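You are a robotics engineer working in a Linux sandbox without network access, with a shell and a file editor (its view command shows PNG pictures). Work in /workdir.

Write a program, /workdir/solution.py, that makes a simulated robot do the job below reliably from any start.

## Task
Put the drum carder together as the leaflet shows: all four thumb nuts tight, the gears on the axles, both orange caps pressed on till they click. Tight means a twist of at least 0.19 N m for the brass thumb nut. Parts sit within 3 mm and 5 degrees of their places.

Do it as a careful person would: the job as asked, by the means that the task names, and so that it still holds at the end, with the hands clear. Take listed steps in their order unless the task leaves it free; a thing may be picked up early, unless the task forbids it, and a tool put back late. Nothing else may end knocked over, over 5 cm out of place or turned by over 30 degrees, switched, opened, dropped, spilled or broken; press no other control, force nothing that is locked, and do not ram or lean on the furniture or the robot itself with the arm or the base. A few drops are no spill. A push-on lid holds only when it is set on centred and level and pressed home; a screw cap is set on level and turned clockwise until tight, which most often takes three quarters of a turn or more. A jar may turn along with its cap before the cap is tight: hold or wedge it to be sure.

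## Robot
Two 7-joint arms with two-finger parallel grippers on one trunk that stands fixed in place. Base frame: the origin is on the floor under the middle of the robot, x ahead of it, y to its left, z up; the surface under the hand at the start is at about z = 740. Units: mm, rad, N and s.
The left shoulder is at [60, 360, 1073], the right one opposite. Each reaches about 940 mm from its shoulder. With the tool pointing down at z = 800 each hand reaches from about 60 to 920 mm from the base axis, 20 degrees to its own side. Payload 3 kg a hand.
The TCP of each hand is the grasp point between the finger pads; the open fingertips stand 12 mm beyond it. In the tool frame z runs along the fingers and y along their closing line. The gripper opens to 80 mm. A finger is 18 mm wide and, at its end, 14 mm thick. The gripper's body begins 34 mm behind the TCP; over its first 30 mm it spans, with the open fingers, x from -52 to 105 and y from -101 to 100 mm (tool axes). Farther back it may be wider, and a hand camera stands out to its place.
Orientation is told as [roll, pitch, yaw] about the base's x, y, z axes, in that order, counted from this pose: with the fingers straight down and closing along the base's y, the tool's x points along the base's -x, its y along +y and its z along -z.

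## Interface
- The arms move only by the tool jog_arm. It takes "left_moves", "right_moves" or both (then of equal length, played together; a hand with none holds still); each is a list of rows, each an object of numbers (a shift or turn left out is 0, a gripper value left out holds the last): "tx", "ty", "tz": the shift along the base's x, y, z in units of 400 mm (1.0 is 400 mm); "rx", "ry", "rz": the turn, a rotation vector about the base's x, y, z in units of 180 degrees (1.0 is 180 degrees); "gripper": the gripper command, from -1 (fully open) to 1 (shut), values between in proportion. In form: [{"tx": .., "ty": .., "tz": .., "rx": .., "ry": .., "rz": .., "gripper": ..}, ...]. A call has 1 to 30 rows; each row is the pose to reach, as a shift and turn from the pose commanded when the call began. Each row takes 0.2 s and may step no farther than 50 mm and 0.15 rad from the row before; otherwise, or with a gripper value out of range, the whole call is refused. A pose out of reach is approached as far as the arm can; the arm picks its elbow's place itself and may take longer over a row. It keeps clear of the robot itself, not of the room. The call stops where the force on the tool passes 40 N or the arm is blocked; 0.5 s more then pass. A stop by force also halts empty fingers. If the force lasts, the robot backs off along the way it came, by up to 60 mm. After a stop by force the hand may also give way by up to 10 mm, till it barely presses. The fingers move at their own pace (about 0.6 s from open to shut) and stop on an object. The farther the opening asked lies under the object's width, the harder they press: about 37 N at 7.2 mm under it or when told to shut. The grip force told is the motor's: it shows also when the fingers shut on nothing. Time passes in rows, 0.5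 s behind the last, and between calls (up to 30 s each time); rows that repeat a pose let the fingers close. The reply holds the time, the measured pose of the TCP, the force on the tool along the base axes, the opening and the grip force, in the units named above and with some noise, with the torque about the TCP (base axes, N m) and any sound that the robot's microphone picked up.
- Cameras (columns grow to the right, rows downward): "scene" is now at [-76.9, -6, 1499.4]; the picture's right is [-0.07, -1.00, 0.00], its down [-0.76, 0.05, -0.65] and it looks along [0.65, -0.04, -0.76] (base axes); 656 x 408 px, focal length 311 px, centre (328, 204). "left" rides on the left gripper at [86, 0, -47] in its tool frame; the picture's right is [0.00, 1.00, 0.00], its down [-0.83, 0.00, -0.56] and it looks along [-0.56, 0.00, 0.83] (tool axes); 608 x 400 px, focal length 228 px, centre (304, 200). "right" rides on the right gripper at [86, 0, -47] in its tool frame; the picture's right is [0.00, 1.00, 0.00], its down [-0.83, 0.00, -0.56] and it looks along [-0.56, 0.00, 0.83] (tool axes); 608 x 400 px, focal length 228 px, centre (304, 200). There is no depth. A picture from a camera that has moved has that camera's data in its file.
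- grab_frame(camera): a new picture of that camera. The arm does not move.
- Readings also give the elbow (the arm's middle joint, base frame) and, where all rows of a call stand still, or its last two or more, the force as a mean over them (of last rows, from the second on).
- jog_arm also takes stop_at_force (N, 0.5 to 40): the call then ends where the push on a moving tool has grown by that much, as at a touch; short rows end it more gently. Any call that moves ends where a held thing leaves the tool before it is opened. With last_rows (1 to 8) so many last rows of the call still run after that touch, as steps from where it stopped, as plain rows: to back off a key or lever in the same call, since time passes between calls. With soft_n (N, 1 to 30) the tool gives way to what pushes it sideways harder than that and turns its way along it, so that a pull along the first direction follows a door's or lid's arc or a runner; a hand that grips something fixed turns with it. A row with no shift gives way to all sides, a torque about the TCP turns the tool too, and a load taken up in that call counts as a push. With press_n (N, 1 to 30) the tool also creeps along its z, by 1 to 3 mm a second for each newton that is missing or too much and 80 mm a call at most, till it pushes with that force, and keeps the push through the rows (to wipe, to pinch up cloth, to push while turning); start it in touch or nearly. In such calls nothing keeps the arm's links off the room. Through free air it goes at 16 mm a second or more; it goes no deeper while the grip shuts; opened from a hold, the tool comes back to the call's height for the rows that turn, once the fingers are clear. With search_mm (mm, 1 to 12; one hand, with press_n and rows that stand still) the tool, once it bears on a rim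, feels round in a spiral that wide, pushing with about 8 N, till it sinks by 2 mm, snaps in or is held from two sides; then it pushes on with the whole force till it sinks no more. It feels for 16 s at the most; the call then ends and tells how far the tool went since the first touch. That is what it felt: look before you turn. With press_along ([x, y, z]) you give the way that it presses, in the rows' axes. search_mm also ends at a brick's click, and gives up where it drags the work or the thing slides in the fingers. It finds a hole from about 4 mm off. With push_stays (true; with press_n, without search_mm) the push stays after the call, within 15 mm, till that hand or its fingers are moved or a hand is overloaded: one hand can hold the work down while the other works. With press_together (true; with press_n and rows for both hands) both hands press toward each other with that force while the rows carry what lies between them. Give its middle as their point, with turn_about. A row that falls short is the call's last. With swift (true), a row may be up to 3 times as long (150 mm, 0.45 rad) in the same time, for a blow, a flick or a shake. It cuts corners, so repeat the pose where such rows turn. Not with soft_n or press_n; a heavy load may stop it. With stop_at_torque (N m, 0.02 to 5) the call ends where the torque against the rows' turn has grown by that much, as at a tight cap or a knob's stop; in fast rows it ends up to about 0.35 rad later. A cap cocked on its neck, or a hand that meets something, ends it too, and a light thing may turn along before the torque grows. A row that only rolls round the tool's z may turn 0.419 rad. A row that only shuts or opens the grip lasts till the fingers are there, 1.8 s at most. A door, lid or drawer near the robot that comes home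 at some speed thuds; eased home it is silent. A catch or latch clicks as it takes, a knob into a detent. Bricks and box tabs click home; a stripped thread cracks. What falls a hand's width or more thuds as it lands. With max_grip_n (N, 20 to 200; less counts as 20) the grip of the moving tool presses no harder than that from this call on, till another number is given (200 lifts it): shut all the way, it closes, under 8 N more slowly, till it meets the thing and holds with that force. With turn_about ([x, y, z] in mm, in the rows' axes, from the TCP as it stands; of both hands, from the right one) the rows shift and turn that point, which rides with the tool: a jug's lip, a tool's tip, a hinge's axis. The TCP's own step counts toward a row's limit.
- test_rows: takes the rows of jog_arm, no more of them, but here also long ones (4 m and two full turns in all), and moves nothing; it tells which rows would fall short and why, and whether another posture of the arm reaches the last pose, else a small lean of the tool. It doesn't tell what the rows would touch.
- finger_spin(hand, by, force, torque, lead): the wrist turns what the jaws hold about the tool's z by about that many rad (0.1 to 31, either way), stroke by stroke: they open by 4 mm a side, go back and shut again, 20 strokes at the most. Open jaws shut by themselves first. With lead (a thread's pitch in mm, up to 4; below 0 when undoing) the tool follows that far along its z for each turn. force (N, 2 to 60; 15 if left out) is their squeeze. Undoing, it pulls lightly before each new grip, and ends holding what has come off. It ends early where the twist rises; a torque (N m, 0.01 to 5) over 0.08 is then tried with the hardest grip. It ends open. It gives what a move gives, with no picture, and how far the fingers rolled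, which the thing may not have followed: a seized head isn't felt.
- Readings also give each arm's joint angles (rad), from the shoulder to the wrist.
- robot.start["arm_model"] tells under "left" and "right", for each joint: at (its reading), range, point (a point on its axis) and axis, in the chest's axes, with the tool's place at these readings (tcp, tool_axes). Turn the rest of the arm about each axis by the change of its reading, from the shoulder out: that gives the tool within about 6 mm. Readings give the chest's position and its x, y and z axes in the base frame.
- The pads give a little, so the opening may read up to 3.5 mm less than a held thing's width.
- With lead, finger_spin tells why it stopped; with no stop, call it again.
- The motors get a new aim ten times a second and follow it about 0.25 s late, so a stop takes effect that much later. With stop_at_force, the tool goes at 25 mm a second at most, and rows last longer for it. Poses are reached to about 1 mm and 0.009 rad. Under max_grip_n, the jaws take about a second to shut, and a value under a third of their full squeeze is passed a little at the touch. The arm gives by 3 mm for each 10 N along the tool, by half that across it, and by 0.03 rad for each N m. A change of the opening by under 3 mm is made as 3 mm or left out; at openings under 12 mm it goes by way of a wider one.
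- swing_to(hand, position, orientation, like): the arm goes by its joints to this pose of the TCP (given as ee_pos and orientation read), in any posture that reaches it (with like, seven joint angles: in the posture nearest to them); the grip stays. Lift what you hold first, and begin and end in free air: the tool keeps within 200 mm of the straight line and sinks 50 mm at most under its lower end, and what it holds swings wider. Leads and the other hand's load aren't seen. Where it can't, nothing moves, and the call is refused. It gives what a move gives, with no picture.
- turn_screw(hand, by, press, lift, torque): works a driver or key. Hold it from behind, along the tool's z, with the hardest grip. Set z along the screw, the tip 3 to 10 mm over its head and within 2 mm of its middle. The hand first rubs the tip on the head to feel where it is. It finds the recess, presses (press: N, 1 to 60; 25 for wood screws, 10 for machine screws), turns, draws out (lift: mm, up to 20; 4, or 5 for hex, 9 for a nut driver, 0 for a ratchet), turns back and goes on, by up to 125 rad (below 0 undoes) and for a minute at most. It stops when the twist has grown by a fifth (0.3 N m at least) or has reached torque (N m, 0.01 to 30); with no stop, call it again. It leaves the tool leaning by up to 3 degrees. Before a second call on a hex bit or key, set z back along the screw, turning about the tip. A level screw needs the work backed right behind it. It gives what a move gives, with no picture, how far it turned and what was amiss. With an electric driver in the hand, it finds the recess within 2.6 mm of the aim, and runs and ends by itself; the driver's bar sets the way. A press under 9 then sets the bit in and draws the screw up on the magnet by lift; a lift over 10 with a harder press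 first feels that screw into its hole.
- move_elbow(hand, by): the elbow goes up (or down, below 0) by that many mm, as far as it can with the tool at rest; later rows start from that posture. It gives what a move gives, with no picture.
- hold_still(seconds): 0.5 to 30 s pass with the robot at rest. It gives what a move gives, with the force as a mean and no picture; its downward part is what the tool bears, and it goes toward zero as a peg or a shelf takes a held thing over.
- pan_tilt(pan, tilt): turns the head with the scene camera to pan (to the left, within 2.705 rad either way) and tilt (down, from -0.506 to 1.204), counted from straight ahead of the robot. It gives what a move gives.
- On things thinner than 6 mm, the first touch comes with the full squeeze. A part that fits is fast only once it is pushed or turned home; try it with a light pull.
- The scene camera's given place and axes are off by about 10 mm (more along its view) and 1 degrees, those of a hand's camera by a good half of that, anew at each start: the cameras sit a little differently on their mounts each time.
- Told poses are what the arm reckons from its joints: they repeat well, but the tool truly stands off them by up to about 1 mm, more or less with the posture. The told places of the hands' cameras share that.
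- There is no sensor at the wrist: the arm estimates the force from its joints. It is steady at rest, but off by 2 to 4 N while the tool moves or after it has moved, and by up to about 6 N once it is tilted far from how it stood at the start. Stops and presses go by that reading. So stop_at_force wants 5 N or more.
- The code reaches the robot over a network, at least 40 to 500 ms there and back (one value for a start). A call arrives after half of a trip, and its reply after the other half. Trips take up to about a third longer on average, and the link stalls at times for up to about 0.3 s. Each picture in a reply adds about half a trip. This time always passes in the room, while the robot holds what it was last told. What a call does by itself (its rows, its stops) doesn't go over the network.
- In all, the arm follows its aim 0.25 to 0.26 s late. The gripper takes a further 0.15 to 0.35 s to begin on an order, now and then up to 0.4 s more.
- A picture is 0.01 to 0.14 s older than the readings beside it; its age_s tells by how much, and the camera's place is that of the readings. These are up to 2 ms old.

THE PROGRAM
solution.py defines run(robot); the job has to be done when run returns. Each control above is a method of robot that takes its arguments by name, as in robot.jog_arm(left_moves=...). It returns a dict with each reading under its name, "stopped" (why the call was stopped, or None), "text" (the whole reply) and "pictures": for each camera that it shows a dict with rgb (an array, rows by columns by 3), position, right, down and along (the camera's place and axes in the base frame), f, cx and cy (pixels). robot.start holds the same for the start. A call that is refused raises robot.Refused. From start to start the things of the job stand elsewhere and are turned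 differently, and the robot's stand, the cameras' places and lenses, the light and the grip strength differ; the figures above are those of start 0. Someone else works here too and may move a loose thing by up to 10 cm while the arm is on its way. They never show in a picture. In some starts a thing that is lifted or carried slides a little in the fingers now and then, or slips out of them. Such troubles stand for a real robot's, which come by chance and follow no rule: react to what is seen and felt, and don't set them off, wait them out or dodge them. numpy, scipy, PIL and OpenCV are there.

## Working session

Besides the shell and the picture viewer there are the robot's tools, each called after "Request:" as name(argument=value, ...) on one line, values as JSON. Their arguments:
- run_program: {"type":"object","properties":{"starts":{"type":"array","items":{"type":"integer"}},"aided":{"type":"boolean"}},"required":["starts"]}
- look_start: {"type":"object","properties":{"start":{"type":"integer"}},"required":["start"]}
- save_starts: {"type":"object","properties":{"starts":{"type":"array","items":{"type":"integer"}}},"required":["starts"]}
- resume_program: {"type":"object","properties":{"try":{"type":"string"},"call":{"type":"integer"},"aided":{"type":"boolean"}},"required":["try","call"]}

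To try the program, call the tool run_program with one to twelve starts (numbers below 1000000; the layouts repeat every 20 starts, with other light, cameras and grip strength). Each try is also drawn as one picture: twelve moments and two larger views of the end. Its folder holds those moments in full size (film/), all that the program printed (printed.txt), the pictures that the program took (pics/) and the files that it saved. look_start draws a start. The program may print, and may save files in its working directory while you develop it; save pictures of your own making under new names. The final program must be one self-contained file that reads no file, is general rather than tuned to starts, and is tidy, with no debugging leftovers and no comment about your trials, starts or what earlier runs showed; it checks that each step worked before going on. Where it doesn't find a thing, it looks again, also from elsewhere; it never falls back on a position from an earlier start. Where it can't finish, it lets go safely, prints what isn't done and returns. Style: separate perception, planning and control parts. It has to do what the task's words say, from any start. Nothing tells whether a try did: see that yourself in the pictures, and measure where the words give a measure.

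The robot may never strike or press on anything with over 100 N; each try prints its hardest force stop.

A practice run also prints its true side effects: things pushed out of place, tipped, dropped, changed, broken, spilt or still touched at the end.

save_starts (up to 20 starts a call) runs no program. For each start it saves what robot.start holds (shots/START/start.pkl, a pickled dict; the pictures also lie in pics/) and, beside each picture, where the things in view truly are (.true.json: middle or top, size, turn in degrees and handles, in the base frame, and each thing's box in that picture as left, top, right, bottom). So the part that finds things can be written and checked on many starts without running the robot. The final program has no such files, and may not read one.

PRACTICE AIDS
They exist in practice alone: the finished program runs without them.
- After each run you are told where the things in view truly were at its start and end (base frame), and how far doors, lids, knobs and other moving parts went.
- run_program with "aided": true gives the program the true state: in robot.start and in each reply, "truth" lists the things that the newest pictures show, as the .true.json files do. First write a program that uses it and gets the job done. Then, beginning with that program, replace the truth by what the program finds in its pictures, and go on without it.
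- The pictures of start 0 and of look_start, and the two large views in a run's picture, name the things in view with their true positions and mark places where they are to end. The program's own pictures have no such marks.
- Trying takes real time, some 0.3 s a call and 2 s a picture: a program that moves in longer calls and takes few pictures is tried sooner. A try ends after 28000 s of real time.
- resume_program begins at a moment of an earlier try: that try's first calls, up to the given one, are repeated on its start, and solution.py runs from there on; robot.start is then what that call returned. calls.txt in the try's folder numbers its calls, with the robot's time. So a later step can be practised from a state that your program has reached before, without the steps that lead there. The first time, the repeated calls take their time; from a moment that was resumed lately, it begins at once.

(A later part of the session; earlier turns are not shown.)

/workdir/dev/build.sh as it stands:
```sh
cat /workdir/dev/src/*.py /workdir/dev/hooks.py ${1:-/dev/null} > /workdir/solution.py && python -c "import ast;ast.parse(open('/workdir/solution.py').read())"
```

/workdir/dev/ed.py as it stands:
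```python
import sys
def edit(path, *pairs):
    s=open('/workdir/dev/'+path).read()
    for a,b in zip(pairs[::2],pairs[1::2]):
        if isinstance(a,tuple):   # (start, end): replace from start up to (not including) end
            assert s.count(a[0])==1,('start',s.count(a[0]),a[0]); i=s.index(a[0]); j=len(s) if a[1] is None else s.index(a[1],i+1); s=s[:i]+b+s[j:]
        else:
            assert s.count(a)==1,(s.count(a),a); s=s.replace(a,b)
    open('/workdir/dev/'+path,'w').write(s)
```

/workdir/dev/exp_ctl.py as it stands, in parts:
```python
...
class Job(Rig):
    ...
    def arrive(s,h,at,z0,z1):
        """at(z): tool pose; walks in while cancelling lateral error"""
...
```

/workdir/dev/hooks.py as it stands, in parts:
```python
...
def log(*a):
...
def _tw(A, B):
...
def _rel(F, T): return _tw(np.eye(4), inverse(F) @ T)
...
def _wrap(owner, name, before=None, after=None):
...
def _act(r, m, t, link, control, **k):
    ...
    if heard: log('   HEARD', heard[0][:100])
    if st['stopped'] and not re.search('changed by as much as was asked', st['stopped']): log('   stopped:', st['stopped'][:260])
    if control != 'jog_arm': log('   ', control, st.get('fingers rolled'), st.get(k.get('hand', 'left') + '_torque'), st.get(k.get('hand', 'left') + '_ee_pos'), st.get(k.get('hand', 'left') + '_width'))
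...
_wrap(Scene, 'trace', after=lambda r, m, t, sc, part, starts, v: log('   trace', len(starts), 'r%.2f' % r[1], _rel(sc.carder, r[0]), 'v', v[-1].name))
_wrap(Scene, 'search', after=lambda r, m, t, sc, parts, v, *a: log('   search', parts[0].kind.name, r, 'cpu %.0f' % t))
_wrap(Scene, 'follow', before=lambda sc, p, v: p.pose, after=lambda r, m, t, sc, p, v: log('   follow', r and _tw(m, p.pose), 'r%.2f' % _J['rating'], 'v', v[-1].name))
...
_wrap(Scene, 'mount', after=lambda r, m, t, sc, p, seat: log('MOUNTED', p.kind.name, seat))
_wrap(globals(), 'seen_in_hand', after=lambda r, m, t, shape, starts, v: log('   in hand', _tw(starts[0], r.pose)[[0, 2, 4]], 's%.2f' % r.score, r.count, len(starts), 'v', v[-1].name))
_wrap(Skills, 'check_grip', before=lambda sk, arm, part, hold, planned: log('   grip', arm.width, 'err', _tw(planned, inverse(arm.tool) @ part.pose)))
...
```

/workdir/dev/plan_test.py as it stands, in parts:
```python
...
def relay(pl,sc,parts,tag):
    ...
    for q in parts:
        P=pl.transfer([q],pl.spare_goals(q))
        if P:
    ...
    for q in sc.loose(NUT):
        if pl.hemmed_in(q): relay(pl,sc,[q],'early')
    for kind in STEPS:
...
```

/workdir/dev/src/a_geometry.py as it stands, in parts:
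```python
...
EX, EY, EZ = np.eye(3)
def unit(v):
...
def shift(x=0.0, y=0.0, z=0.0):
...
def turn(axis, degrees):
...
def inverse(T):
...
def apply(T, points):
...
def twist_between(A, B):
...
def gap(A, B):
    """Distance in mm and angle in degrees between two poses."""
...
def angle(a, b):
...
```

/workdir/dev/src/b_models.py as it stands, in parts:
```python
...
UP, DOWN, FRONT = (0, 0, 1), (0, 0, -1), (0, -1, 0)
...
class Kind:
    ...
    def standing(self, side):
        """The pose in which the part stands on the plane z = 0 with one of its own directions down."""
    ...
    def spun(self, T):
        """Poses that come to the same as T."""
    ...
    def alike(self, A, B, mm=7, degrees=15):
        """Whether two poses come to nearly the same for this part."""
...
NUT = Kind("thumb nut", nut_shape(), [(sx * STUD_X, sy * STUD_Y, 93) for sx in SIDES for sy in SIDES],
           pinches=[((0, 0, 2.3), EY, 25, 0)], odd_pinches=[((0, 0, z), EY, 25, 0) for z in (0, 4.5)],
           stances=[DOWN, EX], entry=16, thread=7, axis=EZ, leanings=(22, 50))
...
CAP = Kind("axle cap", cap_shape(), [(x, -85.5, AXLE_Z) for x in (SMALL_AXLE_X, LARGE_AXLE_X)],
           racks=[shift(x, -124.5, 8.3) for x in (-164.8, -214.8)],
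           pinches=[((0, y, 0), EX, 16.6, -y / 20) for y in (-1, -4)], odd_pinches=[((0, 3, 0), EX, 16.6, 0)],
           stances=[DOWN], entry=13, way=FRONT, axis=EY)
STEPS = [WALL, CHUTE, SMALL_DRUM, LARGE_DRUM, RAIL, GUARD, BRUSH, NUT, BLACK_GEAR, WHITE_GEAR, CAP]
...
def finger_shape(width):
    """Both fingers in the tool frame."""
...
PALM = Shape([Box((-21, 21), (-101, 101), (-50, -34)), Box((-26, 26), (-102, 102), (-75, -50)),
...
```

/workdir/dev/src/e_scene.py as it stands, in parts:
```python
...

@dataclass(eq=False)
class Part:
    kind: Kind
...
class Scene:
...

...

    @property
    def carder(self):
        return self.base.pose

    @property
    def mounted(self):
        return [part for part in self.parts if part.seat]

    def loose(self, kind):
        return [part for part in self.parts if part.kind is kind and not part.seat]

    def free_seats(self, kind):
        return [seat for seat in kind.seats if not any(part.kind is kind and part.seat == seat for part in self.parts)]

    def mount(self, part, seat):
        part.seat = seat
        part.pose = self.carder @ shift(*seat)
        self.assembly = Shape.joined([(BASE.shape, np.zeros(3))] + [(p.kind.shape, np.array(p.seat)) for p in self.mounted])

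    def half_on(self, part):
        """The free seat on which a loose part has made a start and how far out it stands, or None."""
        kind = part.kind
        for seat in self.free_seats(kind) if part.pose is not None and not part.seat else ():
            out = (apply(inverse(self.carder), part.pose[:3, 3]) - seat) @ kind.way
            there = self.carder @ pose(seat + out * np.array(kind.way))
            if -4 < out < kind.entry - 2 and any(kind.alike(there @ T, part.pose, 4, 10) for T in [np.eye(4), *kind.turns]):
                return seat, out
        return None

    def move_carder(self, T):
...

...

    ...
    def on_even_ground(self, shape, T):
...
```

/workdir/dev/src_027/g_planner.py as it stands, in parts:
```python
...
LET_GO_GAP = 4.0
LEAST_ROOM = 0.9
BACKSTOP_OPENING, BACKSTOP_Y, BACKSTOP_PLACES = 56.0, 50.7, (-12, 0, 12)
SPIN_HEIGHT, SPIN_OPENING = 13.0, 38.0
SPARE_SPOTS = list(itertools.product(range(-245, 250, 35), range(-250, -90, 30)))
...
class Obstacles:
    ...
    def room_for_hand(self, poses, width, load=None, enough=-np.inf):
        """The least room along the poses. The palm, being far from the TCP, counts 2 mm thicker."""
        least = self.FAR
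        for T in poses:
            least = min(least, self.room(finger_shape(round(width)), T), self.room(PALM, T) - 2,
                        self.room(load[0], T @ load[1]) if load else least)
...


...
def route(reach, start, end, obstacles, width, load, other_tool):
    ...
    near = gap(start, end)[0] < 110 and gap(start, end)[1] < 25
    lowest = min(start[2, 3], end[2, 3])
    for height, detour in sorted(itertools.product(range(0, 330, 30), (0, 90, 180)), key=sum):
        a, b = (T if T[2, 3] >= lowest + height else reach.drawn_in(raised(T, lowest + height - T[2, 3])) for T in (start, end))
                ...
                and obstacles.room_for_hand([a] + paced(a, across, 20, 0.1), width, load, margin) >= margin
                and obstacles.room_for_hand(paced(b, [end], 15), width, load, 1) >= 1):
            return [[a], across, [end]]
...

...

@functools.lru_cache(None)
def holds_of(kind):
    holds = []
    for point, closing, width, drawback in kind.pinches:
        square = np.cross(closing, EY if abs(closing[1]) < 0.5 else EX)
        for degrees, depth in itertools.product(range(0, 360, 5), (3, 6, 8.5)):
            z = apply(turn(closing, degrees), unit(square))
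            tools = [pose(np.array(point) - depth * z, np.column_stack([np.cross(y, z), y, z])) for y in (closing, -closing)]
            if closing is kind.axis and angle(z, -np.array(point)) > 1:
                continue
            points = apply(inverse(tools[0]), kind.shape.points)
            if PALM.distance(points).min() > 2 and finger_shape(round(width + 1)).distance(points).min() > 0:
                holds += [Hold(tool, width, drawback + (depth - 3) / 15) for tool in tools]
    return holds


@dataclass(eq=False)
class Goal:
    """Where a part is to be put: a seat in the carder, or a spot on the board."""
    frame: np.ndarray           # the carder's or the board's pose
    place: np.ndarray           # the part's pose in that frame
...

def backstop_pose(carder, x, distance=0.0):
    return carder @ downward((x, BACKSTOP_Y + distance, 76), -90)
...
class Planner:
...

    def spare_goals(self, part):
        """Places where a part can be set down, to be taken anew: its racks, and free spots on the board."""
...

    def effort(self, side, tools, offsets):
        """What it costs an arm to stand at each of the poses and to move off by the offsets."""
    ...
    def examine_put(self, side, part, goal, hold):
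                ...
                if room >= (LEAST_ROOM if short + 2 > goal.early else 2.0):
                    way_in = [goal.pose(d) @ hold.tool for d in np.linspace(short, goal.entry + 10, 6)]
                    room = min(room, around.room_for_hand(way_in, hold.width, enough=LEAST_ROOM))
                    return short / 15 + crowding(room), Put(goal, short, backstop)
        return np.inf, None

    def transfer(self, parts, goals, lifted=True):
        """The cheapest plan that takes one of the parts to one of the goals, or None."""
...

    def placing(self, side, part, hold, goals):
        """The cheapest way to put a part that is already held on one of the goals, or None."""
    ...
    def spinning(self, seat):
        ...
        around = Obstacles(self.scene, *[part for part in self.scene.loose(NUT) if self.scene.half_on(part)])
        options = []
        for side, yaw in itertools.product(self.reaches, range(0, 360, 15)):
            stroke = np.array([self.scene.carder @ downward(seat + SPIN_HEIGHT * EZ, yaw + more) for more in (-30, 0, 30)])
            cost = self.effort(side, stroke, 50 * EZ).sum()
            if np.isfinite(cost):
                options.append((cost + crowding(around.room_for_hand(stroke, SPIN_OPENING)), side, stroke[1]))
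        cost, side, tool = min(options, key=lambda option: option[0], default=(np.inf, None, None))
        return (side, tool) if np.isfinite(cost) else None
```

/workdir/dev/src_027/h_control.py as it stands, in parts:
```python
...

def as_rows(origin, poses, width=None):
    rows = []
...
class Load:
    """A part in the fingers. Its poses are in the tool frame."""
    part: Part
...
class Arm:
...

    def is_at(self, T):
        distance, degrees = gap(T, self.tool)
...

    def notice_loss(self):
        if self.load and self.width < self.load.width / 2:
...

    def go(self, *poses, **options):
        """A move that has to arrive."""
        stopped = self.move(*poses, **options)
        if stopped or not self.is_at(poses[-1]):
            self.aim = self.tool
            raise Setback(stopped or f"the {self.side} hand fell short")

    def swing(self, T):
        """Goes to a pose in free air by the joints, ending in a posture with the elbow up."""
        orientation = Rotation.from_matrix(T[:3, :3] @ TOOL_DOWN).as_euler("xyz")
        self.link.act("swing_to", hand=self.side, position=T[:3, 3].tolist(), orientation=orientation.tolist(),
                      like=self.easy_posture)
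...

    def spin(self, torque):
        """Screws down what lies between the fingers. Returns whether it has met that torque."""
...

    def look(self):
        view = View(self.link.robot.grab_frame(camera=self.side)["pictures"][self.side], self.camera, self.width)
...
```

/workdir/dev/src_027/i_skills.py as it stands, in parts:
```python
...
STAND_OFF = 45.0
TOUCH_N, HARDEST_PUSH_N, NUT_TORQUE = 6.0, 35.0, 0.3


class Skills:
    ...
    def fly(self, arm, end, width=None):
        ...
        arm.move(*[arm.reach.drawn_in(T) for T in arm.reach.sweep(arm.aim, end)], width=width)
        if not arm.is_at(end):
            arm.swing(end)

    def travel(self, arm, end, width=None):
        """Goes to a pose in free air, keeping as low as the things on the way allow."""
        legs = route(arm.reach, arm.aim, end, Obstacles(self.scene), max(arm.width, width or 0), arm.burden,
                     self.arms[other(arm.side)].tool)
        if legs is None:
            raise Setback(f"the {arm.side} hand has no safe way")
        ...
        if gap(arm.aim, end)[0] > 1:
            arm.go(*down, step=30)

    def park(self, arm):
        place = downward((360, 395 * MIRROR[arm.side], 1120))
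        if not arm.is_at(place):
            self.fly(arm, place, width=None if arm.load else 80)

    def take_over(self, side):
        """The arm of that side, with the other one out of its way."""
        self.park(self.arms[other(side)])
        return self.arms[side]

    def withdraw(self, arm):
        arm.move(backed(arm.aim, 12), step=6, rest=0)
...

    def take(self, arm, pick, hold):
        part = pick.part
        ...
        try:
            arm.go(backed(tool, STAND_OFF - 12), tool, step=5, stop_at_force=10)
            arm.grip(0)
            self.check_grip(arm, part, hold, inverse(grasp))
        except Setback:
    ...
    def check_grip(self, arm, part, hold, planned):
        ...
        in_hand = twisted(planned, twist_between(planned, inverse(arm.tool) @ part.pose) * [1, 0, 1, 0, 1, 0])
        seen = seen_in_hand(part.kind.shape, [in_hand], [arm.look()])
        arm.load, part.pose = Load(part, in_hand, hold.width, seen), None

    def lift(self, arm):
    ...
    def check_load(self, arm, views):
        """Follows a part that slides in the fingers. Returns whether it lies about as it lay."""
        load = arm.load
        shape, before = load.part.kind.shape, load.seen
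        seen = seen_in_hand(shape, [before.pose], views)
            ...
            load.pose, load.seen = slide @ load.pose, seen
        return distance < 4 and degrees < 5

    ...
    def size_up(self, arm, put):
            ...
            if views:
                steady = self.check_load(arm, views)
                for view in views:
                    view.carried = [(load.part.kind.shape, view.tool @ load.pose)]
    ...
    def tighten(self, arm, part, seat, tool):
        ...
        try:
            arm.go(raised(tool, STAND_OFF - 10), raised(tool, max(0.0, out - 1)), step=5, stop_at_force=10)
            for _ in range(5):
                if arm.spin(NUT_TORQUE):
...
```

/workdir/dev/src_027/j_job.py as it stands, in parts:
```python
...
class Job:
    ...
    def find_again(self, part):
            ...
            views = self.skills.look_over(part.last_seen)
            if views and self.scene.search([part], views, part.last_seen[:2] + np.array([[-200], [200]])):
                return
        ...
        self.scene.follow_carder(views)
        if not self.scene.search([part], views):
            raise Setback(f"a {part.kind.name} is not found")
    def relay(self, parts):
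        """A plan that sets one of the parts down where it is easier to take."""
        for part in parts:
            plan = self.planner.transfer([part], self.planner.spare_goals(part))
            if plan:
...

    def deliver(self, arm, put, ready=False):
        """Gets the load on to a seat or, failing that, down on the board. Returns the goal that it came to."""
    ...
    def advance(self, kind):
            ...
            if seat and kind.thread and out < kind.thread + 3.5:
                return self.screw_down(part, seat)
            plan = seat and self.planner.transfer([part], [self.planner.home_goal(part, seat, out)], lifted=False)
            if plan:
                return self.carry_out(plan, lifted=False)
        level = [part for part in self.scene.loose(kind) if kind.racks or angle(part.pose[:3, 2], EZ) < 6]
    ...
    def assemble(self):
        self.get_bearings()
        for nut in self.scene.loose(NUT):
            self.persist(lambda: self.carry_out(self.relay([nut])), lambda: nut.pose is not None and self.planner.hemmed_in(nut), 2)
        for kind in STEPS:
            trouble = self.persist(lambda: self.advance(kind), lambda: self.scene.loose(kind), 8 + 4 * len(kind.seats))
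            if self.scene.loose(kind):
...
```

```bash
cd /workdir/dev && cat > /tmp/e1.py <<'EOF'
import sys; sys.path.insert(0,'/workdir/dev')
from ed import edit
edit('src/h_control.py',
('def as_rows(origin', '@dataclass(eq=False)\nclass Load'), '''def as_row(origin, T, width):
    twist = twist_between(origin, T) / np.r_[400, 400, 400, np.pi, np.pi, np.pi]
    row = dict(zip(("tx", "ty", "tz", "rx", "ry", "rz"), map(float, twist)))
    if width is not None:
        row["gripper"] = float(np.clip(1 - width / 40, -1, 1))
    return row


''',
('''    """A part in the fingers. Its poses''', '    @property\n    def hold'), '''    """A part in the fingers, with its pose in the tool frame and a picture of it at that pose."""
    part: Part
    pose: np.ndarray
    width: float
    picture: View

''',
('    def is_at(self, T):', '    def notice_loss'), '''    @property
    def askew(self):
        """Whether the arm has wound itself out of the posture that the plans reckon with."""
        return abs(self.reading("joint angles")[6] - self.reach.posture(self.tool)[2]) > 0.6

    def is_at(self, T, mm=6.0):
        distance, degrees = gap(T, self.tool)
        return distance < mm and degrees < 3

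    def play(self, rows, **options):
        """Plays rows, each a pose and an opening or None, in one call. Returns why it stopped early, or None."""
        moves = [as_row(self.aim, T, width) for T, width in rows]
        stopped = self.link.act("jog_arm", **{f"{self.side}_moves": moves}, **options)
        astray = "press_n" in options or "out of reach" in self.link.state["text"] or gap(rows[-1][0], self.tool)[0] > 12
        self.aim = self.tool if stopped or astray else rows[-1][0]
        self.notice_loss()
        return stopped

    def move(self, *poses, step=45.0, rest=1, width=None, **options):
        """Goes through the poses as far as it can. Returns why it was stopped, or None."""
        while poses:
            rows = paced(self.aim, poses, step)
            rows, poses = rows[:self.ROWS_PER_CALL], rows[self.ROWS_PER_CALL:]
            stopped = self.play([(T, width) for T in rows + rows[-1:] * (0 if poses else rest)], **options)
            if stopped or not self.is_at(rows[-1], 15):
                return stopped
        return None

''',
('    def go(self', '    def swing'), '''    def go(self, *poses, **options):
        """A move that has to arrive."""
        stopped = self.move(*poses, **options)
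        if not stopped and options.get("rest", 1) and not self.is_at(poses[-1], 2.5):
            self.aim = self.tool
            stopped = self.move(poses[-1], **options)
        if stopped or not self.is_at(poses[-1]):
            self.aim = self.tool
            raise Setback(stopped or f"the {self.side} hand fell short")

''',
('    def spin(self', '    def look(self'), '''    def regrip(self, T, opening, squeeze):
        """Opens the fingers, rolls to a pose about their axis and shuts them again with so many newtons."""
        rolls_only = angle(self.aim[:3, 2], T[:3, 2]) < 0.01 and gap(self.aim, T)[0] < 0.7
        way = [self.aim] + paced(self.aim, [T], 2, 0.4 if rolls_only else 0.14) + [T]
        if self.play([(P, opening) for P in way] + [(T, 0)], max_grip_n=squeeze):
            raise Setback("the fingers met something")

    def twist(self, T, pace, torque):
        """Rolls on to a pose by so many radians a row. Returns whether that torque stopped it."""
        return bool(self.play([(P, None) for P in paced(self.aim, [T], 2, pace)], stop_at_torque=torque))

''')
edit('src/i_skills.py',
'TOUCH_N, HARDEST_PUSH_N, NUT_TORQUE = 6.0, 35.0, 0.3\n', '''TOUCH_N, HARDEST_PUSH_N, FULL_SQUEEZE_N = 6.0, 35.0, 200

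Stroke = collections.namedtuple("Stroke", "degrees pace squeeze torque")
RUN_DOWN, PULL_TIGHT = Stroke(2 * SPIN_SWING, 0.3, 20, 0.2), Stroke(40, 0.03, FULL_SQUEEZE_N, 0.35)
THREAD_PITCH = 1.0
''',
'''        if not arm.is_at(end):
            arm.swing(end)
''', '''        if not arm.is_at(end) or arm.askew:
            arm.swing(end)
''',
('        legs = route(arm.reach', '        if legs is None'), '''        around, span = Obstacles(self.scene), max(arm.width, width or 0)
        legs = route(arm.reach, arm.aim, end, around, span, arm.burden, self.arms[other(arm.side)].tool)
''',
'''            arm.go(*down, step=30)
''', '''            tight = around.room_for_hand(paced(arm.aim, down, 15), span, arm.burden) < 6
            arm.go(*down, **(dict(step=5, stop_at_force=12) if tight else dict(step=30)))
''',
'''        if not arm.is_at(place):
            self.fly''', '''        if not arm.is_at(place) or arm.askew:
            self.fly''',
'''        self.park(self.arms[other(side)])
        return self.arms[side]''', '''        self.park(self.arms[other(side)])
        if self.arms[side].askew:
            self.park(self.arms[side])
        return self.arms[side]''',
'''            arm.go(backed(tool, STAND_OFF - 12), tool, step=5, stop_at_force=10)
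            arm.grip(0)
''', '''            self.close_in(arm, backed(tool, STAND_OFF - 12), tool)
            arm.grip(0)
''',
'''    def take(self, arm, pick, hold):''', '''    def close_in(self, arm, *poses):
        """Moves in under a light touch. One that comes at the very end is only backed off from."""
        if arm.move(*poses, step=5, stop_at_force=10):
            if not arm.is_at(poses[-1], 4):
                raise Setback("the hand met something")
            arm.move(backed(arm.aim, 1.5))
        elif not arm.is_at(poses[-1], 2.5):
            arm.go(poses[-1], step=5, stop_at_force=10)

    def take(self, arm, pick, hold):''',
'''        seen = seen_in_hand(part.kind.shape, [in_hand], [arm.look()])
        arm.load, part.pose = Load(part, in_hand, hold.width, seen), None
''', '''        arm.load, part.pose = Load(part, in_hand, hold.width, arm.look()), None
''',
('''        load = arm.load
        shape, before''', '        return distance < 4 and'), '''        load, before = arm.load, arm.load.pose
        slide = slide_in_hand(load.part.kind, load.pose, load.picture, views)
        if slide is not None:
            load.pose, load.picture = slide @ load.pose, views[-1]
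        distance, degrees = gap(before, load.pose)
''',
'''                steady = self.check_load(arm, views)
''', '''                steady = self.check_load(arm, views[-1:] if last_look else views)
''',
('''        try:
            arm.go(raised(tool, STAND_OFF - 10)''', None), '''        try:
            self.close_in(arm, raised(tool, STAND_OFF - 10), raised(tool, max(0.0, out - 1)))
            self.turn_till_tight(arm, tool, max(0.0, out - 1))
        finally:
            arm.move(arm.aim, width=SPIN_OPENING, max_grip_n=FULL_SQUEEZE_N)
            self.withdraw(arm)

    def turn_till_tight(self, arm, tool, height):
        """Runs a nut down with quick, light strokes. It is tight when two slow, firm ones are stopped, too."""
        stops = 0
        for count in range(1, 50):
            stroke = PULL_TIGHT if stops or count % 24 == 0 else RUN_DOWN
            lower = max(0.0, height - THREAD_PITCH * stroke.degrees / 360)
            arm.regrip(raised(tool, height) @ turn(EZ, -stroke.degrees / 2), SPIN_OPENING - 5, stroke.squeeze)
            if not 21 < arm.width < 27.5:
                raise Setback("the fingers missed the nut")
            if arm.twist(raised(tool, lower) @ turn(EZ, stroke.degrees / 2), stroke.pace, stroke.torque):
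                stops += 1
            else:
                stops, height = 0, lower
            if stops == 3:
                return
        raise Setback("the nut does not come tight")
''')
edit('src/g_planner.py',
'SPIN_HEIGHT, SPIN_OPENING = 13.0, 38.0', 'SPIN_HEIGHT, SPIN_OPENING, SPIN_SWING = 13.0, 38.0, 69.0',
'counts 2 mm thicker', 'counts 4 mm thicker',
'self.room(PALM, T) - 2', 'self.room(PALM, T) - 4',
'''    lowest = min(start[2, 3], end[2, 3])
''', '''    lowest, last_room = min(start[2, 3], end[2, 3]), np.clip(obstacles.room_for_hand([end], width, load) - 1, -1.5, 1)
''',
'obstacles.room_for_hand(paced(b, [end], 15), width, load, 1) >= 1)', 'obstacles.room_for_hand(paced(b, [end], 15), width, load, last_room) >= last_room)',
('@functools.lru_cache(None)\ndef holds_of', '@dataclass(eq=False)\nclass Goal'), '''@functools.lru_cache(None)
def holds_of(kind, awkward=False):
    """The ways to hold a kind of part. The awkward ones use its odd pinches and the corners of the pads as well."""
    pinches = [*kind.pinches] + [(*pinch[:3], pinch[3] + 1) for pinch in kind.odd_pinches if awkward]
    contacts = [(0, 3), (0, 8.5)] + ([(-5.5, 8.5), (5.5, 8.5)] if awkward else [(0, 6)])
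    holds = []
    for point, closing, width, drawback in pinches:
        square = unit(np.cross(closing, EY if abs(closing[1]) < 0.5 else EX))
        for degrees, (across, depth), y in itertools.product(range(0, 360, 10 if awkward else 5), contacts, (closing, -closing)):
            z = apply(turn(closing, degrees), square)
            if closing is kind.axis and angle(z, -np.array(point)) > 1:
                continue
            tool = pose(point, np.column_stack([np.cross(y, z), y, z])) @ shift(-across, 0, -depth)
            points = apply(inverse(tool), kind.shape.points)
            if PALM.distance(points).min() > 2 and finger_shape(round(width + 1)).distance(points).min() > 0:
                holds.append(Hold(tool, width, drawback + (depth - 3 + 2 * abs(across)) / 15))
    return holds


''',
('    def spare_goals(self', '    def effort(self'), '''    def free_spots(self, kind, stance, spots, around, most):
        """Poses on the board, well apart, in which a part can stand in a stance. Earlier spots go first."""
        board, chosen = self.scene.board, []
        for T in (shift(*spot) @ stance for spot in spots):
            if (len(chosen) < most and all(gap(T, P)[0] > 65 for P in chosen)
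                    and around.room_from_things(kind.shape, board @ T) > 18 and self.scene.on_even_ground(kind.shape, board @ T)
                    and not (kind is NUT and hemmed_in(board @ T, around))):
                chosen.append(T)
        return chosen

    def spare_goals(self, part):
        """Places where a part can be set down, to be taken anew: its racks, and free spots on the board."""
        kind, board = part.kind, self.scene.board
        parts, around = Obstacles(self.scene, part, racks=False), Obstacles(self.scene, part, foreseen=kind is NUT)
        holds, seats = holds_of(kind)[::5], self.seat_goals(kind)
        puts = {side: self.put_efforts(side, holds, seats).min(1) for side in self.reaches}

        def cramp(spot):
            return 1 - np.clip(around.room_from_things(ELBOW_ROOM, board @ shift(*spot)) / 60, -1, 0.5)

        def remoteness(spot):
            return min(np.linalg.norm((board @ shift(*spot))[:3, 3] - reach.shoulder) for reach in self.reaches.values()) / 200

        def onward_cost(T):
            sources = [(part, P) for P in kind.spun(board @ T)[::6]]
            return min(ANOTHER_RELAY, *((self.pick_efforts(side, holds, sources).min(1) + puts[side]).min() for side in self.reaches))

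        spots = sorted(SPARE_SPOTS, key=lambda spot: cramp(spot) + remoteness(spot))
        places = [(onward_cost(T), T) for T in kind.racks if parts.room_from_things(kind.shape, board @ T) > 5]
        for side in kind.stances:
            yaws = [0] if kind.axis is not None and abs(kind.axis @ side) > 0.9 else range(0, 360, 45)
            places += [(cramp(T[:2, 3]) + (onward_cost(T) if side is DOWN else ANOTHER_RELAY), T) for yaw in yaws
                       for T in self.free_spots(kind, turn(EZ, yaw) @ kind.standing(side), spots, around, 24 // len(yaws))]
        return [Goal(board, T, 10, cost=cost) for cost, place in places for T in kind.spun(place)[::2]
                if part.pose is None or not kind.alike(board @ place, part.pose)]

''',
'LEAST_ROOM = 0.9\n', 'LEAST_ROOM = 0.9\nANOTHER_RELAY = 7.0             # the cost of a place from which a part can\'t go straight to its seat\n',
'def backstop_pose(', '''def hemmed_in(T, around):
    """Whether a hand from above finds no room at a nut."""
    return not any(around.room_for_hand([downward(T[:3, 3] + 15 * EZ, yaw)], 42) > 5 for yaw in range(0, 360, 15))


def backstop_pose(''',
'''                    way_in = [goal.pose(d) @ hold.tool for d in np.linspace(short, goal.entry + 10, 6)]
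                    room = min(room, around.room_for_hand(way_in, hold.width, enough=LEAST_ROOM))
''', '''                    way_in = [goal.pose(d) @ hold.tool for d in np.linspace(short, goal.entry + 12, 6)]
                    way_down = [raised(way_in[-1], d) for d in (0, 15, 30, 50, 75)]
                    load = (part.kind.shape, inverse(hold.tool)) if goal.seat and goal.entry == part.kind.entry else None
                    room = min(room, around.room_for_hand(way_in, hold.width, enough=LEAST_ROOM),
                               around.room_for_hand(way_down, hold.width, load, enough=LEAST_ROOM))
''',
('    def transfer(self', '    def placing'), '''    def transfer(self, parts, goals, lifted=True, awkward=False):
        """The cheapest plan that takes one of the parts to one of the goals, or None."""
        if not parts or not goals:
            return None
        self.obstacles = functools.lru_cache(None)(functools.partial(Obstacles, self.scene))
        kind, holds = parts[0].kind, holds_of(parts[0].kind, awkward)
        sources = [(part, T) for part in parts for T in (kind.spun(part.pose) if lifted else [part.pose])]
        if not lifted:
            holds = [replace(hold, tool=inverse(parts[0].pose) @ T @ hold.tool) for hold in holds for T in kind.spun(parts[0].pose)]
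        rows, picks, puts = [], [], []
        for side in self.reaches:
            efforts = self.pick_efforts(side, holds, sources)
            fair = np.flatnonzero(np.isfinite(efforts.min(1)))
            if len(fair):
                rows += [(side, holds[k]) for k in fair]
                picks.append(efforts[fair])
                puts.append(self.put_efforts(side, [holds[k] for k in fair], goals))
        if not rows:
            return None
        row, found = cheapest(np.array([hold.cost for _, hold in rows]), [np.vstack(picks), np.vstack(puts)],
                              [lambda row, k: self.examine_pick(*sources[k], rows[row][1], lifted),
                               lambda row, k: self.examine_put(rows[row][0], parts[0], goals[k], rows[row][1])])
        return found and Plan(*rows[row], *found)

''',
'''for more in (-30, 0, 30)])
            cost = self.effort(side, stroke, 50 * EZ).sum()
            if np.isfinite(cost):
                options.append((cost + crowding(around.room_for_hand(stroke, SPIN_OPENING)), side, stroke[1]))
''', '''for more in swings])
            cost = self.effort(side, stroke, 50 * EZ).mean()
            if np.isfinite(cost) and np.abs(np.diff(self.reaches[side].posture(stroke)[2])).max() < 1:
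                options.append((cost + crowding(around.room_for_hand(stroke, SPIN_OPENING - 5)), side, stroke[3]))
''',
'''        options = []
        for side, yaw in itertools.product(self.reaches, range(0, 360, 15)):''', '''        options, swings = [], np.linspace(-1, 1, 7) * (SPIN_SWING + 6)
        for side, yaw in itertools.product(self.reaches, range(0, 360, 15)):''')
EOF
python /tmp/e1.py && sed -n '/def on_even_ground/,/def rate/p' src/e_scene.py
```

```text
    def on_even_ground(self, shape, T):
        """Whether there is no rack and no edge of the board under the shape."""
        points = apply(inverse(self.board) @ T, shape.points) * [1, 1, 0]
        over_board = BOARD.distance(points - EZ) < 0
        return over_board.all() == over_board.any() and RACKS.distance(points + EZ).min() > 0

    def rate(self, shape, fit, views, others):
```

```bash
cd /workdir/dev && cat src/e_finding.py
```

```text
# =====================================================================================
# Perception: finding a thing anywhere on the table by its colours and edges
# =====================================================================================

# Middle and spread of log(red / green), log(green / blue) and log(brightness / the picture's median).
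COLOURS = {
    "red": ((0.85, 0.14, -0.4), (0.33, 0.15, 0.8)), "green": ((-0.45, 0.29, -0.6), (0.22, 0.15, 0.7)),
    "blue": ((-0.12, -0.37, -0.5), (0.15, 0.2, 0.7)), "brass": ((0.23, 0.95, -0.2), (0.12, 0.27, 0.9)),
    "orange": ((0.52, 0.75, -0.1), (0.12, 0.27, 0.7)), "walnut": ((0.3, 0.38, -0.9), (0.13, 0.17, 0.45)),
    "wood": ((0.19, 0.32, 0.05), (0.1, 0.12, 0.5)), "black": ((0.05, 0.1, -1.2), (0.15, 0.2, 0.55)),
    "white": ((0.04, 0.13, 0.15), (0.09, 0.12, 0.5)), "steel": ((0.0, 0.04, 0.1), (0.08, 0.1, 0.7))}


def likeness(view, colour):
    """How well each pixel matches a colour, between 0 and 1."""
    def tints():
        r, g, b = cv2.split(cv2.GaussianBlur(view.rgb.astype(np.float32), (0, 0), 1.0) + 8)
        return np.log(cv2.merge([r / g, g / b, (r + g + b) / np.median(r + g + b)]))
    middle, width = np.array(COLOURS[colour], np.float32)
    return 1 / (1 + (((view.remembered("tints", tints) - middle) / width) ** 2).sum(-1) ** 2 / 5)


def edge_field(view):
    """The direction of the edges near each pixel, as the cosine and sine of its double angle."""
    dx, dy = (cv2.Sobel(view.tones, -1, *order, scale=1 / 8) for order in ((1, 0), (0, 1)))
    field = cv2.merge([(dy * dy - dx * dx).sum(-1), -2 * (dx * dy).sum(-1)])
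    field /= np.linalg.norm(field, axis=-1, keepdims=True) + 2 * EdgeSearch.FAINT ** 2
    return 2 * cv2.GaussianBlur(field, (0, 0), 1.8)


def coloured_points(shape, step):
    """Points on the shape's outer faces, with their normals and the names of their colours."""
    points, normals, names = [], [], []
    for solid in shape.solids:
        if solid.colour:
            p, n = solid.surface(step)
            outer = np.min([s.distance(p + 0.6 * n) for s in shape.solids], 0) > 0
            points, normals, names = points + [p[outer]], normals + [n[outer]], names + [solid.colour] * outer.sum()
    return np.vstack(points), np.vstack(normals), np.array(names)


def colour_match(shape, T, views, others=()):
    """How well the pictures show the shape's colours at this pose, each colour counting alike."""
    points, normals, names = coloured_points(shape, shape.radius / 8)
    points, normals = apply(T, points + 0.6 * normals), normals @ T[:3, :3].T
    matches = {}
    for view in views:
        seen = (unit(view.eye - points) * normals).sum(1) > 0.3
        seen[seen] = view.shows(points[seen], list(others) + [(shape, T)] + [c for c in view.carried if c[0] is not shape])
        for name in set(names[seen]):
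            pixels = view.project(points[seen & (names == name)])[0]
            matches.setdefault(name, []).extend(sample(view.remembered(name, lambda: likeness(view, name)), pixels))
    return float(np.mean([np.mean(m) for m in matches.values()])) if matches else 0.0


def thinned(count, most):
    return np.random.default_rng(0).permutation(count)[:most]


def even_choice(names, allowed, most):
    """Indices of allowed points, as many of each colour."""
    groups = [np.flatnonzero(allowed & (names == name)) for name in sorted(set(names))]
    return np.concatenate([group[thinned(len(group), most // len(groups))] for group in groups])


class Volume:
    """What the pictures say of each cell in a block of space: its colours and the edges through it."""
    CELL = 4.0
    PAIRS = np.triu_indices(3)

    def __init__(self, views, low, high, colours, known=()):
        self.low = np.array(low, float)
        axes = [np.arange(a, b + self.CELL, self.CELL, np.float32) for a, b in zip(low, high)]
        cells = np.stack(np.meshgrid(*axes, indexing="ij"), -1)
        self.size, cells = np.array(cells.shape[:3]), cells.reshape(-1, 3)
        sums, seen = np.zeros((6 + len(colours), len(cells)), np.float32), np.full(len(cells), 0.7, np.float32)
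        for view in views:
            pixels, depth = view.project(cells)
            inside = np.flatnonzero(view.contains(pixels, depth) & (depth < 520))
            columns, rows = np.round(pixels[inside]).astype(int).T
            inside = inside[~(view.own_hand | view.covered(list(known) + view.carried))[rows, columns]]
            if len(inside):
                pixels = pixels[inside]
                sums[:6, inside] += self.edge_forms(view, pixels)
                for k, name in enumerate(colours):
                    sums[6 + k, inside] += sample(view.remembered(name, lambda: likeness(view, name)), pixels)
                seen[inside] += 1
        self.layers = np.ascontiguousarray((sums / seen).reshape(-1, *self.size).transpose(3, 0, 1, 2))
        self.channel = {name: 6 + k for k, name in enumerate(colours)}

    def edge_forms(self, view, pixels):
        """Quadratic forms that tell how well an edge along a direction in space fits the picture."""
        cosine, sine = sample(view.remembered("field", lambda: edge_field(view)), pixels).T
        x, y = ((pixels - view.centre) / view.f).astype(np.float32).T
        right, down, along = view.frame()[:3, :3].T.astype(np.float32)[..., None]
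        a, b = (right - x * along) / np.sqrt(1 + x * x), (down - y * along) / np.sqrt(1 + y * y)
        i, j = self.PAIRS
        return cosine * (a[i] * a[j] - b[i] * b[j]) + sine * (a[i] * b[j] + b[i] * a[j])

    def form_of(self, tangents):
        i, j = self.PAIRS
        return (tangents[..., i] * tangents[..., j] * np.where(i == j, 1, 2)).astype(np.float32)

    def window(self, channel, point, margin):
        x, y, z = np.round((point - [0, 0, self.low[2]]) / self.CELL).astype(int)
        return self.layers[np.clip(z, 0, self.size[2] - 1), channel, margin + x:self.size[0] - margin + x,
                           margin + y:self.size[1] - margin + y]

    def matches(self, shape, rest, most):
        """The likeliest poses of a shape that lies like rest, at any place and heading: (score, pose)."""
        eyes = [apply(inverse(rest), rest[:3, 3] + [x, y, 400]) for x, y in ((0, 0), (250, 0), (-250, 0), (0, 250), (0, -250))]
        edges = np.vstack([shape.edges(eye) for eye in eyes])
        edges = edges[thinned(len(edges), 50)]
        points, normals, names = coloured_points(shape, shape.radius / 12)
        chosen = even_choice(names, normals @ rest[2, :3] > -0.1, 30)
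        reach = np.linalg.norm(apply(rest, np.vstack([edges[:, :3], points[chosen]]))[:, :2], axis=1).max()
        margin = int(reach / self.CELL) + 1
        poses = [turn(EZ, yaw) @ rest for yaw in np.degrees(spread(2 * np.pi, 1.5 * self.CELL / reach))]
        scores = np.zeros((len(poses), *(self.size[:2] - 2 * margin)), np.float32)
        for score, T in zip(scores, poses):
            for point, form in zip(apply(T, edges[:, :3]), self.form_of(edges[:, 3:6] @ T[:3, :3].T)):
                score += np.einsum("k,kxy->xy", form * (2 / len(edges)), self.window(slice(6), point, margin))
            for point, name in zip(apply(T, points[chosen]), names[chosen]):
                score += self.window(self.channel[name], point, margin) / len(chosen)
        peaks = np.argwhere(scores == maximum_filter(scores, (5, 5, 5), mode="wrap"))
        peaks = peaks[np.argsort(-scores[tuple(peaks.T)])[:most]]
        return [(scores[k, x, y], moved(poses[k], np.r_[self.low[:2] + self.CELL * (margin + np.array([x, y])), 0]))
                for k, x, y in peaks]

    def judge(self, shape):
        """A function that scores the shape at many rotations and places of its centre, seen from above."""
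        eyes = [shape.centre + 400 * unit(corner) for corner in itertools.product(SIDES, repeat=3)]
        edges = np.vstack([shape.edges(eye) for eye in eyes])
        edges = edges[thinned(len(edges), 80)].astype(np.float32)
        points, normals, names = coloured_points(shape, shape.radius / 12)
        chosen = even_choice(names, names != "", 48)
        channels = [self.channel[name] for name in names[chosen]]

        def scores(rotations, centres):
            def turned(vectors):
                return np.asarray(vectors, np.float32) @ rotations.transpose(0, 2, 1)

            def cells(own_points):
                places = (turned(own_points - shape.centre) + (centres - self.low)[:, None]) / self.CELL
                return np.moveaxis(np.clip(np.round(places).astype(int), 0, self.size - 1), -1, 0)

            def upper_mean(values, outward):
                upper = rotations[:, 2] @ outward.T > -0.2
                return (values * upper).sum(1) / (upper.sum(1) + 1)

            x, y, z = cells(edges[:, :3])
            along = (self.layers[z, :6, x, y] * self.form_of(turned(edges[:, 3:6]))).sum(-1)
            x, y, z = cells(points[chosen])
            return 2 * upper_mean(along, edges[:, 6:9]) + upper_mean(self.layers[z, channels, x, y], normals[chosen])

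        return scores

    def tumbles(self, shape, ground):
        """The likeliest poses of a shape that may lie any way round, by narrowing down random ones: (score, pose)."""
        random, scores = np.random.default_rng(0), self.judge(shape)
        corners = shape.points[ConvexHull(shape.points).vertices] - shape.centre
        corners = corners[thinned(len(corners), 40)]

        def best(rotations, centres, most, most_together):
            centres[:, 2] = np.maximum(centres[:, 2], ground - (rotations[:, 2] @ corners.T).min(1))
            score = np.concatenate([scores(rotations[k:k + 4000].astype(np.float32), centres[k:k + 4000])
                                    for k in range(0, len(centres), 4000)])
            kept, crowd = [], collections.Counter()
            for k in np.argsort(-score)[:40 * most]:
                place = tuple(centres[k] // 20)
                crowd[place] += 1
                kept += [k] * (crowd[place] <= most_together and len(kept) < most)
            return rotations[kept], centres[kept], score[kept]

        count = self.size.prod() // 3
        rotations, centres, score = best(Rotation.random(count, random_state=0).as_matrix(),
                                         self.low + random.random((count, 3)) * self.size * self.CELL, 1500, 60)
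        for radians, mm in zip((1.5, 1.0, 0.5, 0.3, 0.2, 0.12, 0.08, 0.05, 0.03), np.geomspace(8, 1, 9)):
            parents = np.tile(np.arange(len(centres)), 20)
            sway = random.normal(size=(2, len(parents), 3)) * (np.arange(len(parents)) >= len(centres))[:, None]
            rotations, centres, score = best(Rotation.from_rotvec(radians * sway[0]).as_matrix() @ rotations[parents],
                                             centres[parents] + mm * sway[1], 800, 60)
        return [(s, pose(centre - R @ shape.centre, R)) for s, R, centre in zip(score, rotations, centres)]
```

```bash
cd /workdir/dev && cat > /tmp/e2.py <<'EOF'
import sys; sys.path.insert(0,'/workdir/dev')
from ed import edit
edit('src/j_job.py',
'part.last_seen[:2] + np.array([[-200], [200]])):', 'part.last_seen[:2] + np.array([[-200], [200]]), thorough=True):',
'        if not self.scene.search([part], views):', '        if not self.scene.search([part], views, thorough=True):',
('        for part in parts:\n            plan = self.planner.transfer([part], self.planner.spare', '    def deliver'), '''        for awkward, part in itertools.product((False, True), parts):
            plan = self.planner.transfer([part], self.planner.spare_goals(part), awkward=awkward)
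            if plan:
                return plan
        parts[0].pose, parts[0].last_seen = None, parts[0].pose[:3, 3]
        raise Setback(f"no way is found to take the {parts[0].kind.name}")

''',
'''                return self.screw_down(part, seat)
''', '''                return self.screw_down(part, seat)
            if seat and out < SEATED_MM and kind is not CAP:
                return self.scene.mount(part, seat)
''',
('        for nut in self.scene.loose(NUT):', '        for kind in STEPS:'), '''        for nut in self.scene.loose(NUT):
            self.persist(lambda: self.carry_out(self.relay([nut])),
                         lambda: nut.pose is not None and hemmed_in(nut.pose, Obstacles(self.scene, foreseen=True)), 2)
''')
edit('hooks.py',
"_wrap(globals(), 'seen_in_hand', after=lambda r, m, t, shape, starts, v: log('   in hand', _tw(starts[0], r.pose)[[0, 2, 4]], 's%.2f' % r.score, r.count, len(starts), 'v', v[-1].name))",
"""_wrap(globals(), 'seen_in_hand', after=lambda r, m, t, shape, starts, v: _J.setdefault('seen', []).append('%s %.2f' % (_tw(starts[0], r.pose)[[0, 2, 4]] if len(starts) < 3 else '*', r.score)))
_wrap(globals(), 'slide_in_hand', after=lambda r, m, t, kind, T, e, v: log('   in hand', *_J.pop('seen'), 'v', v[-1].name, '' if r is None else 'SLID %s' % _tw(T, r @ T)[[0, 2, 4]]))
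_wrap(Arm, 'twist', before=lambda arm, *a: (arm.tool, arm.width), after=lambda r, m, t, arm, T, pace, torque: r and log('   twist stopped after %.0f' % gap(m[0], arm.tool)[1], 'limit', torque, 'w', m[1], 'z %.1f' % _rel(_J['job'].scene.carder, arm.tool)[2]))""",
"re.search('changed by as much as was asked', st['stopped'])", "re.search('as was asked', st['stopped'])",
"_wrap(Scene, 'search', after=lambda r, m, t, sc, parts, v, *a:", "_wrap(Scene, 'search', after=lambda r, m, t, sc, parts, v, *a, **k:")
edit('plan_test.py', "P=pl.transfer([q],pl.spare_goals(q))", "G=pl.spare_goals(q); P=pl.transfer([q],G) or pl.transfer([q],G,awkward=True)",
"pl.hemmed_in(q)", "hemmed_in(q.pose,Obstacles(sc,foreseen=True))")
EOF
python /tmp/e2.py && grep -h "stopped" ../runs/029*/log.txt | tail -3 | cut -c1-250; cd /workdir && export OMP_NUM_THREADS=1 && (python dev/plan_test.py 0 1 2 3 4 5 6 7 8 9 > /tmp/p1.txt 2>&1 & python dev/plan_test.py 10 11 12 13 14 15 16 17 18 19 > /tmp/p2.txt 2>&1; wait); grep -c . /tmp/p1.txt /tmp/p2.txt; grep -n "NONE\|Error\|start\|early\|relay" /tmp/p1.txt /tmp/p2.txt | cut -c1-170
```

```text
  836.1 #518  TEXT left joints allow a turn about the tool's z of: [5.061, -1.396] | stopped in row 8 (left hand): the torque grew by the amount asked; the commanded pose is now the measured one
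  843.5 #522     stopped: stopped in row 12 (left hand): the torque grew by the amount asked; the commanded pose is now the measured one
  843.5 #522  TEXT left joints allow a turn about the tool's z of: [4.887, -1.571] | stopped in row 12 (left hand): the torque grew by the amount asked; the commanded pose is now the measured one
Still running in the background as job /tmp/bash_jobs.1000/c54cbd427c9c (pid 5813).
```

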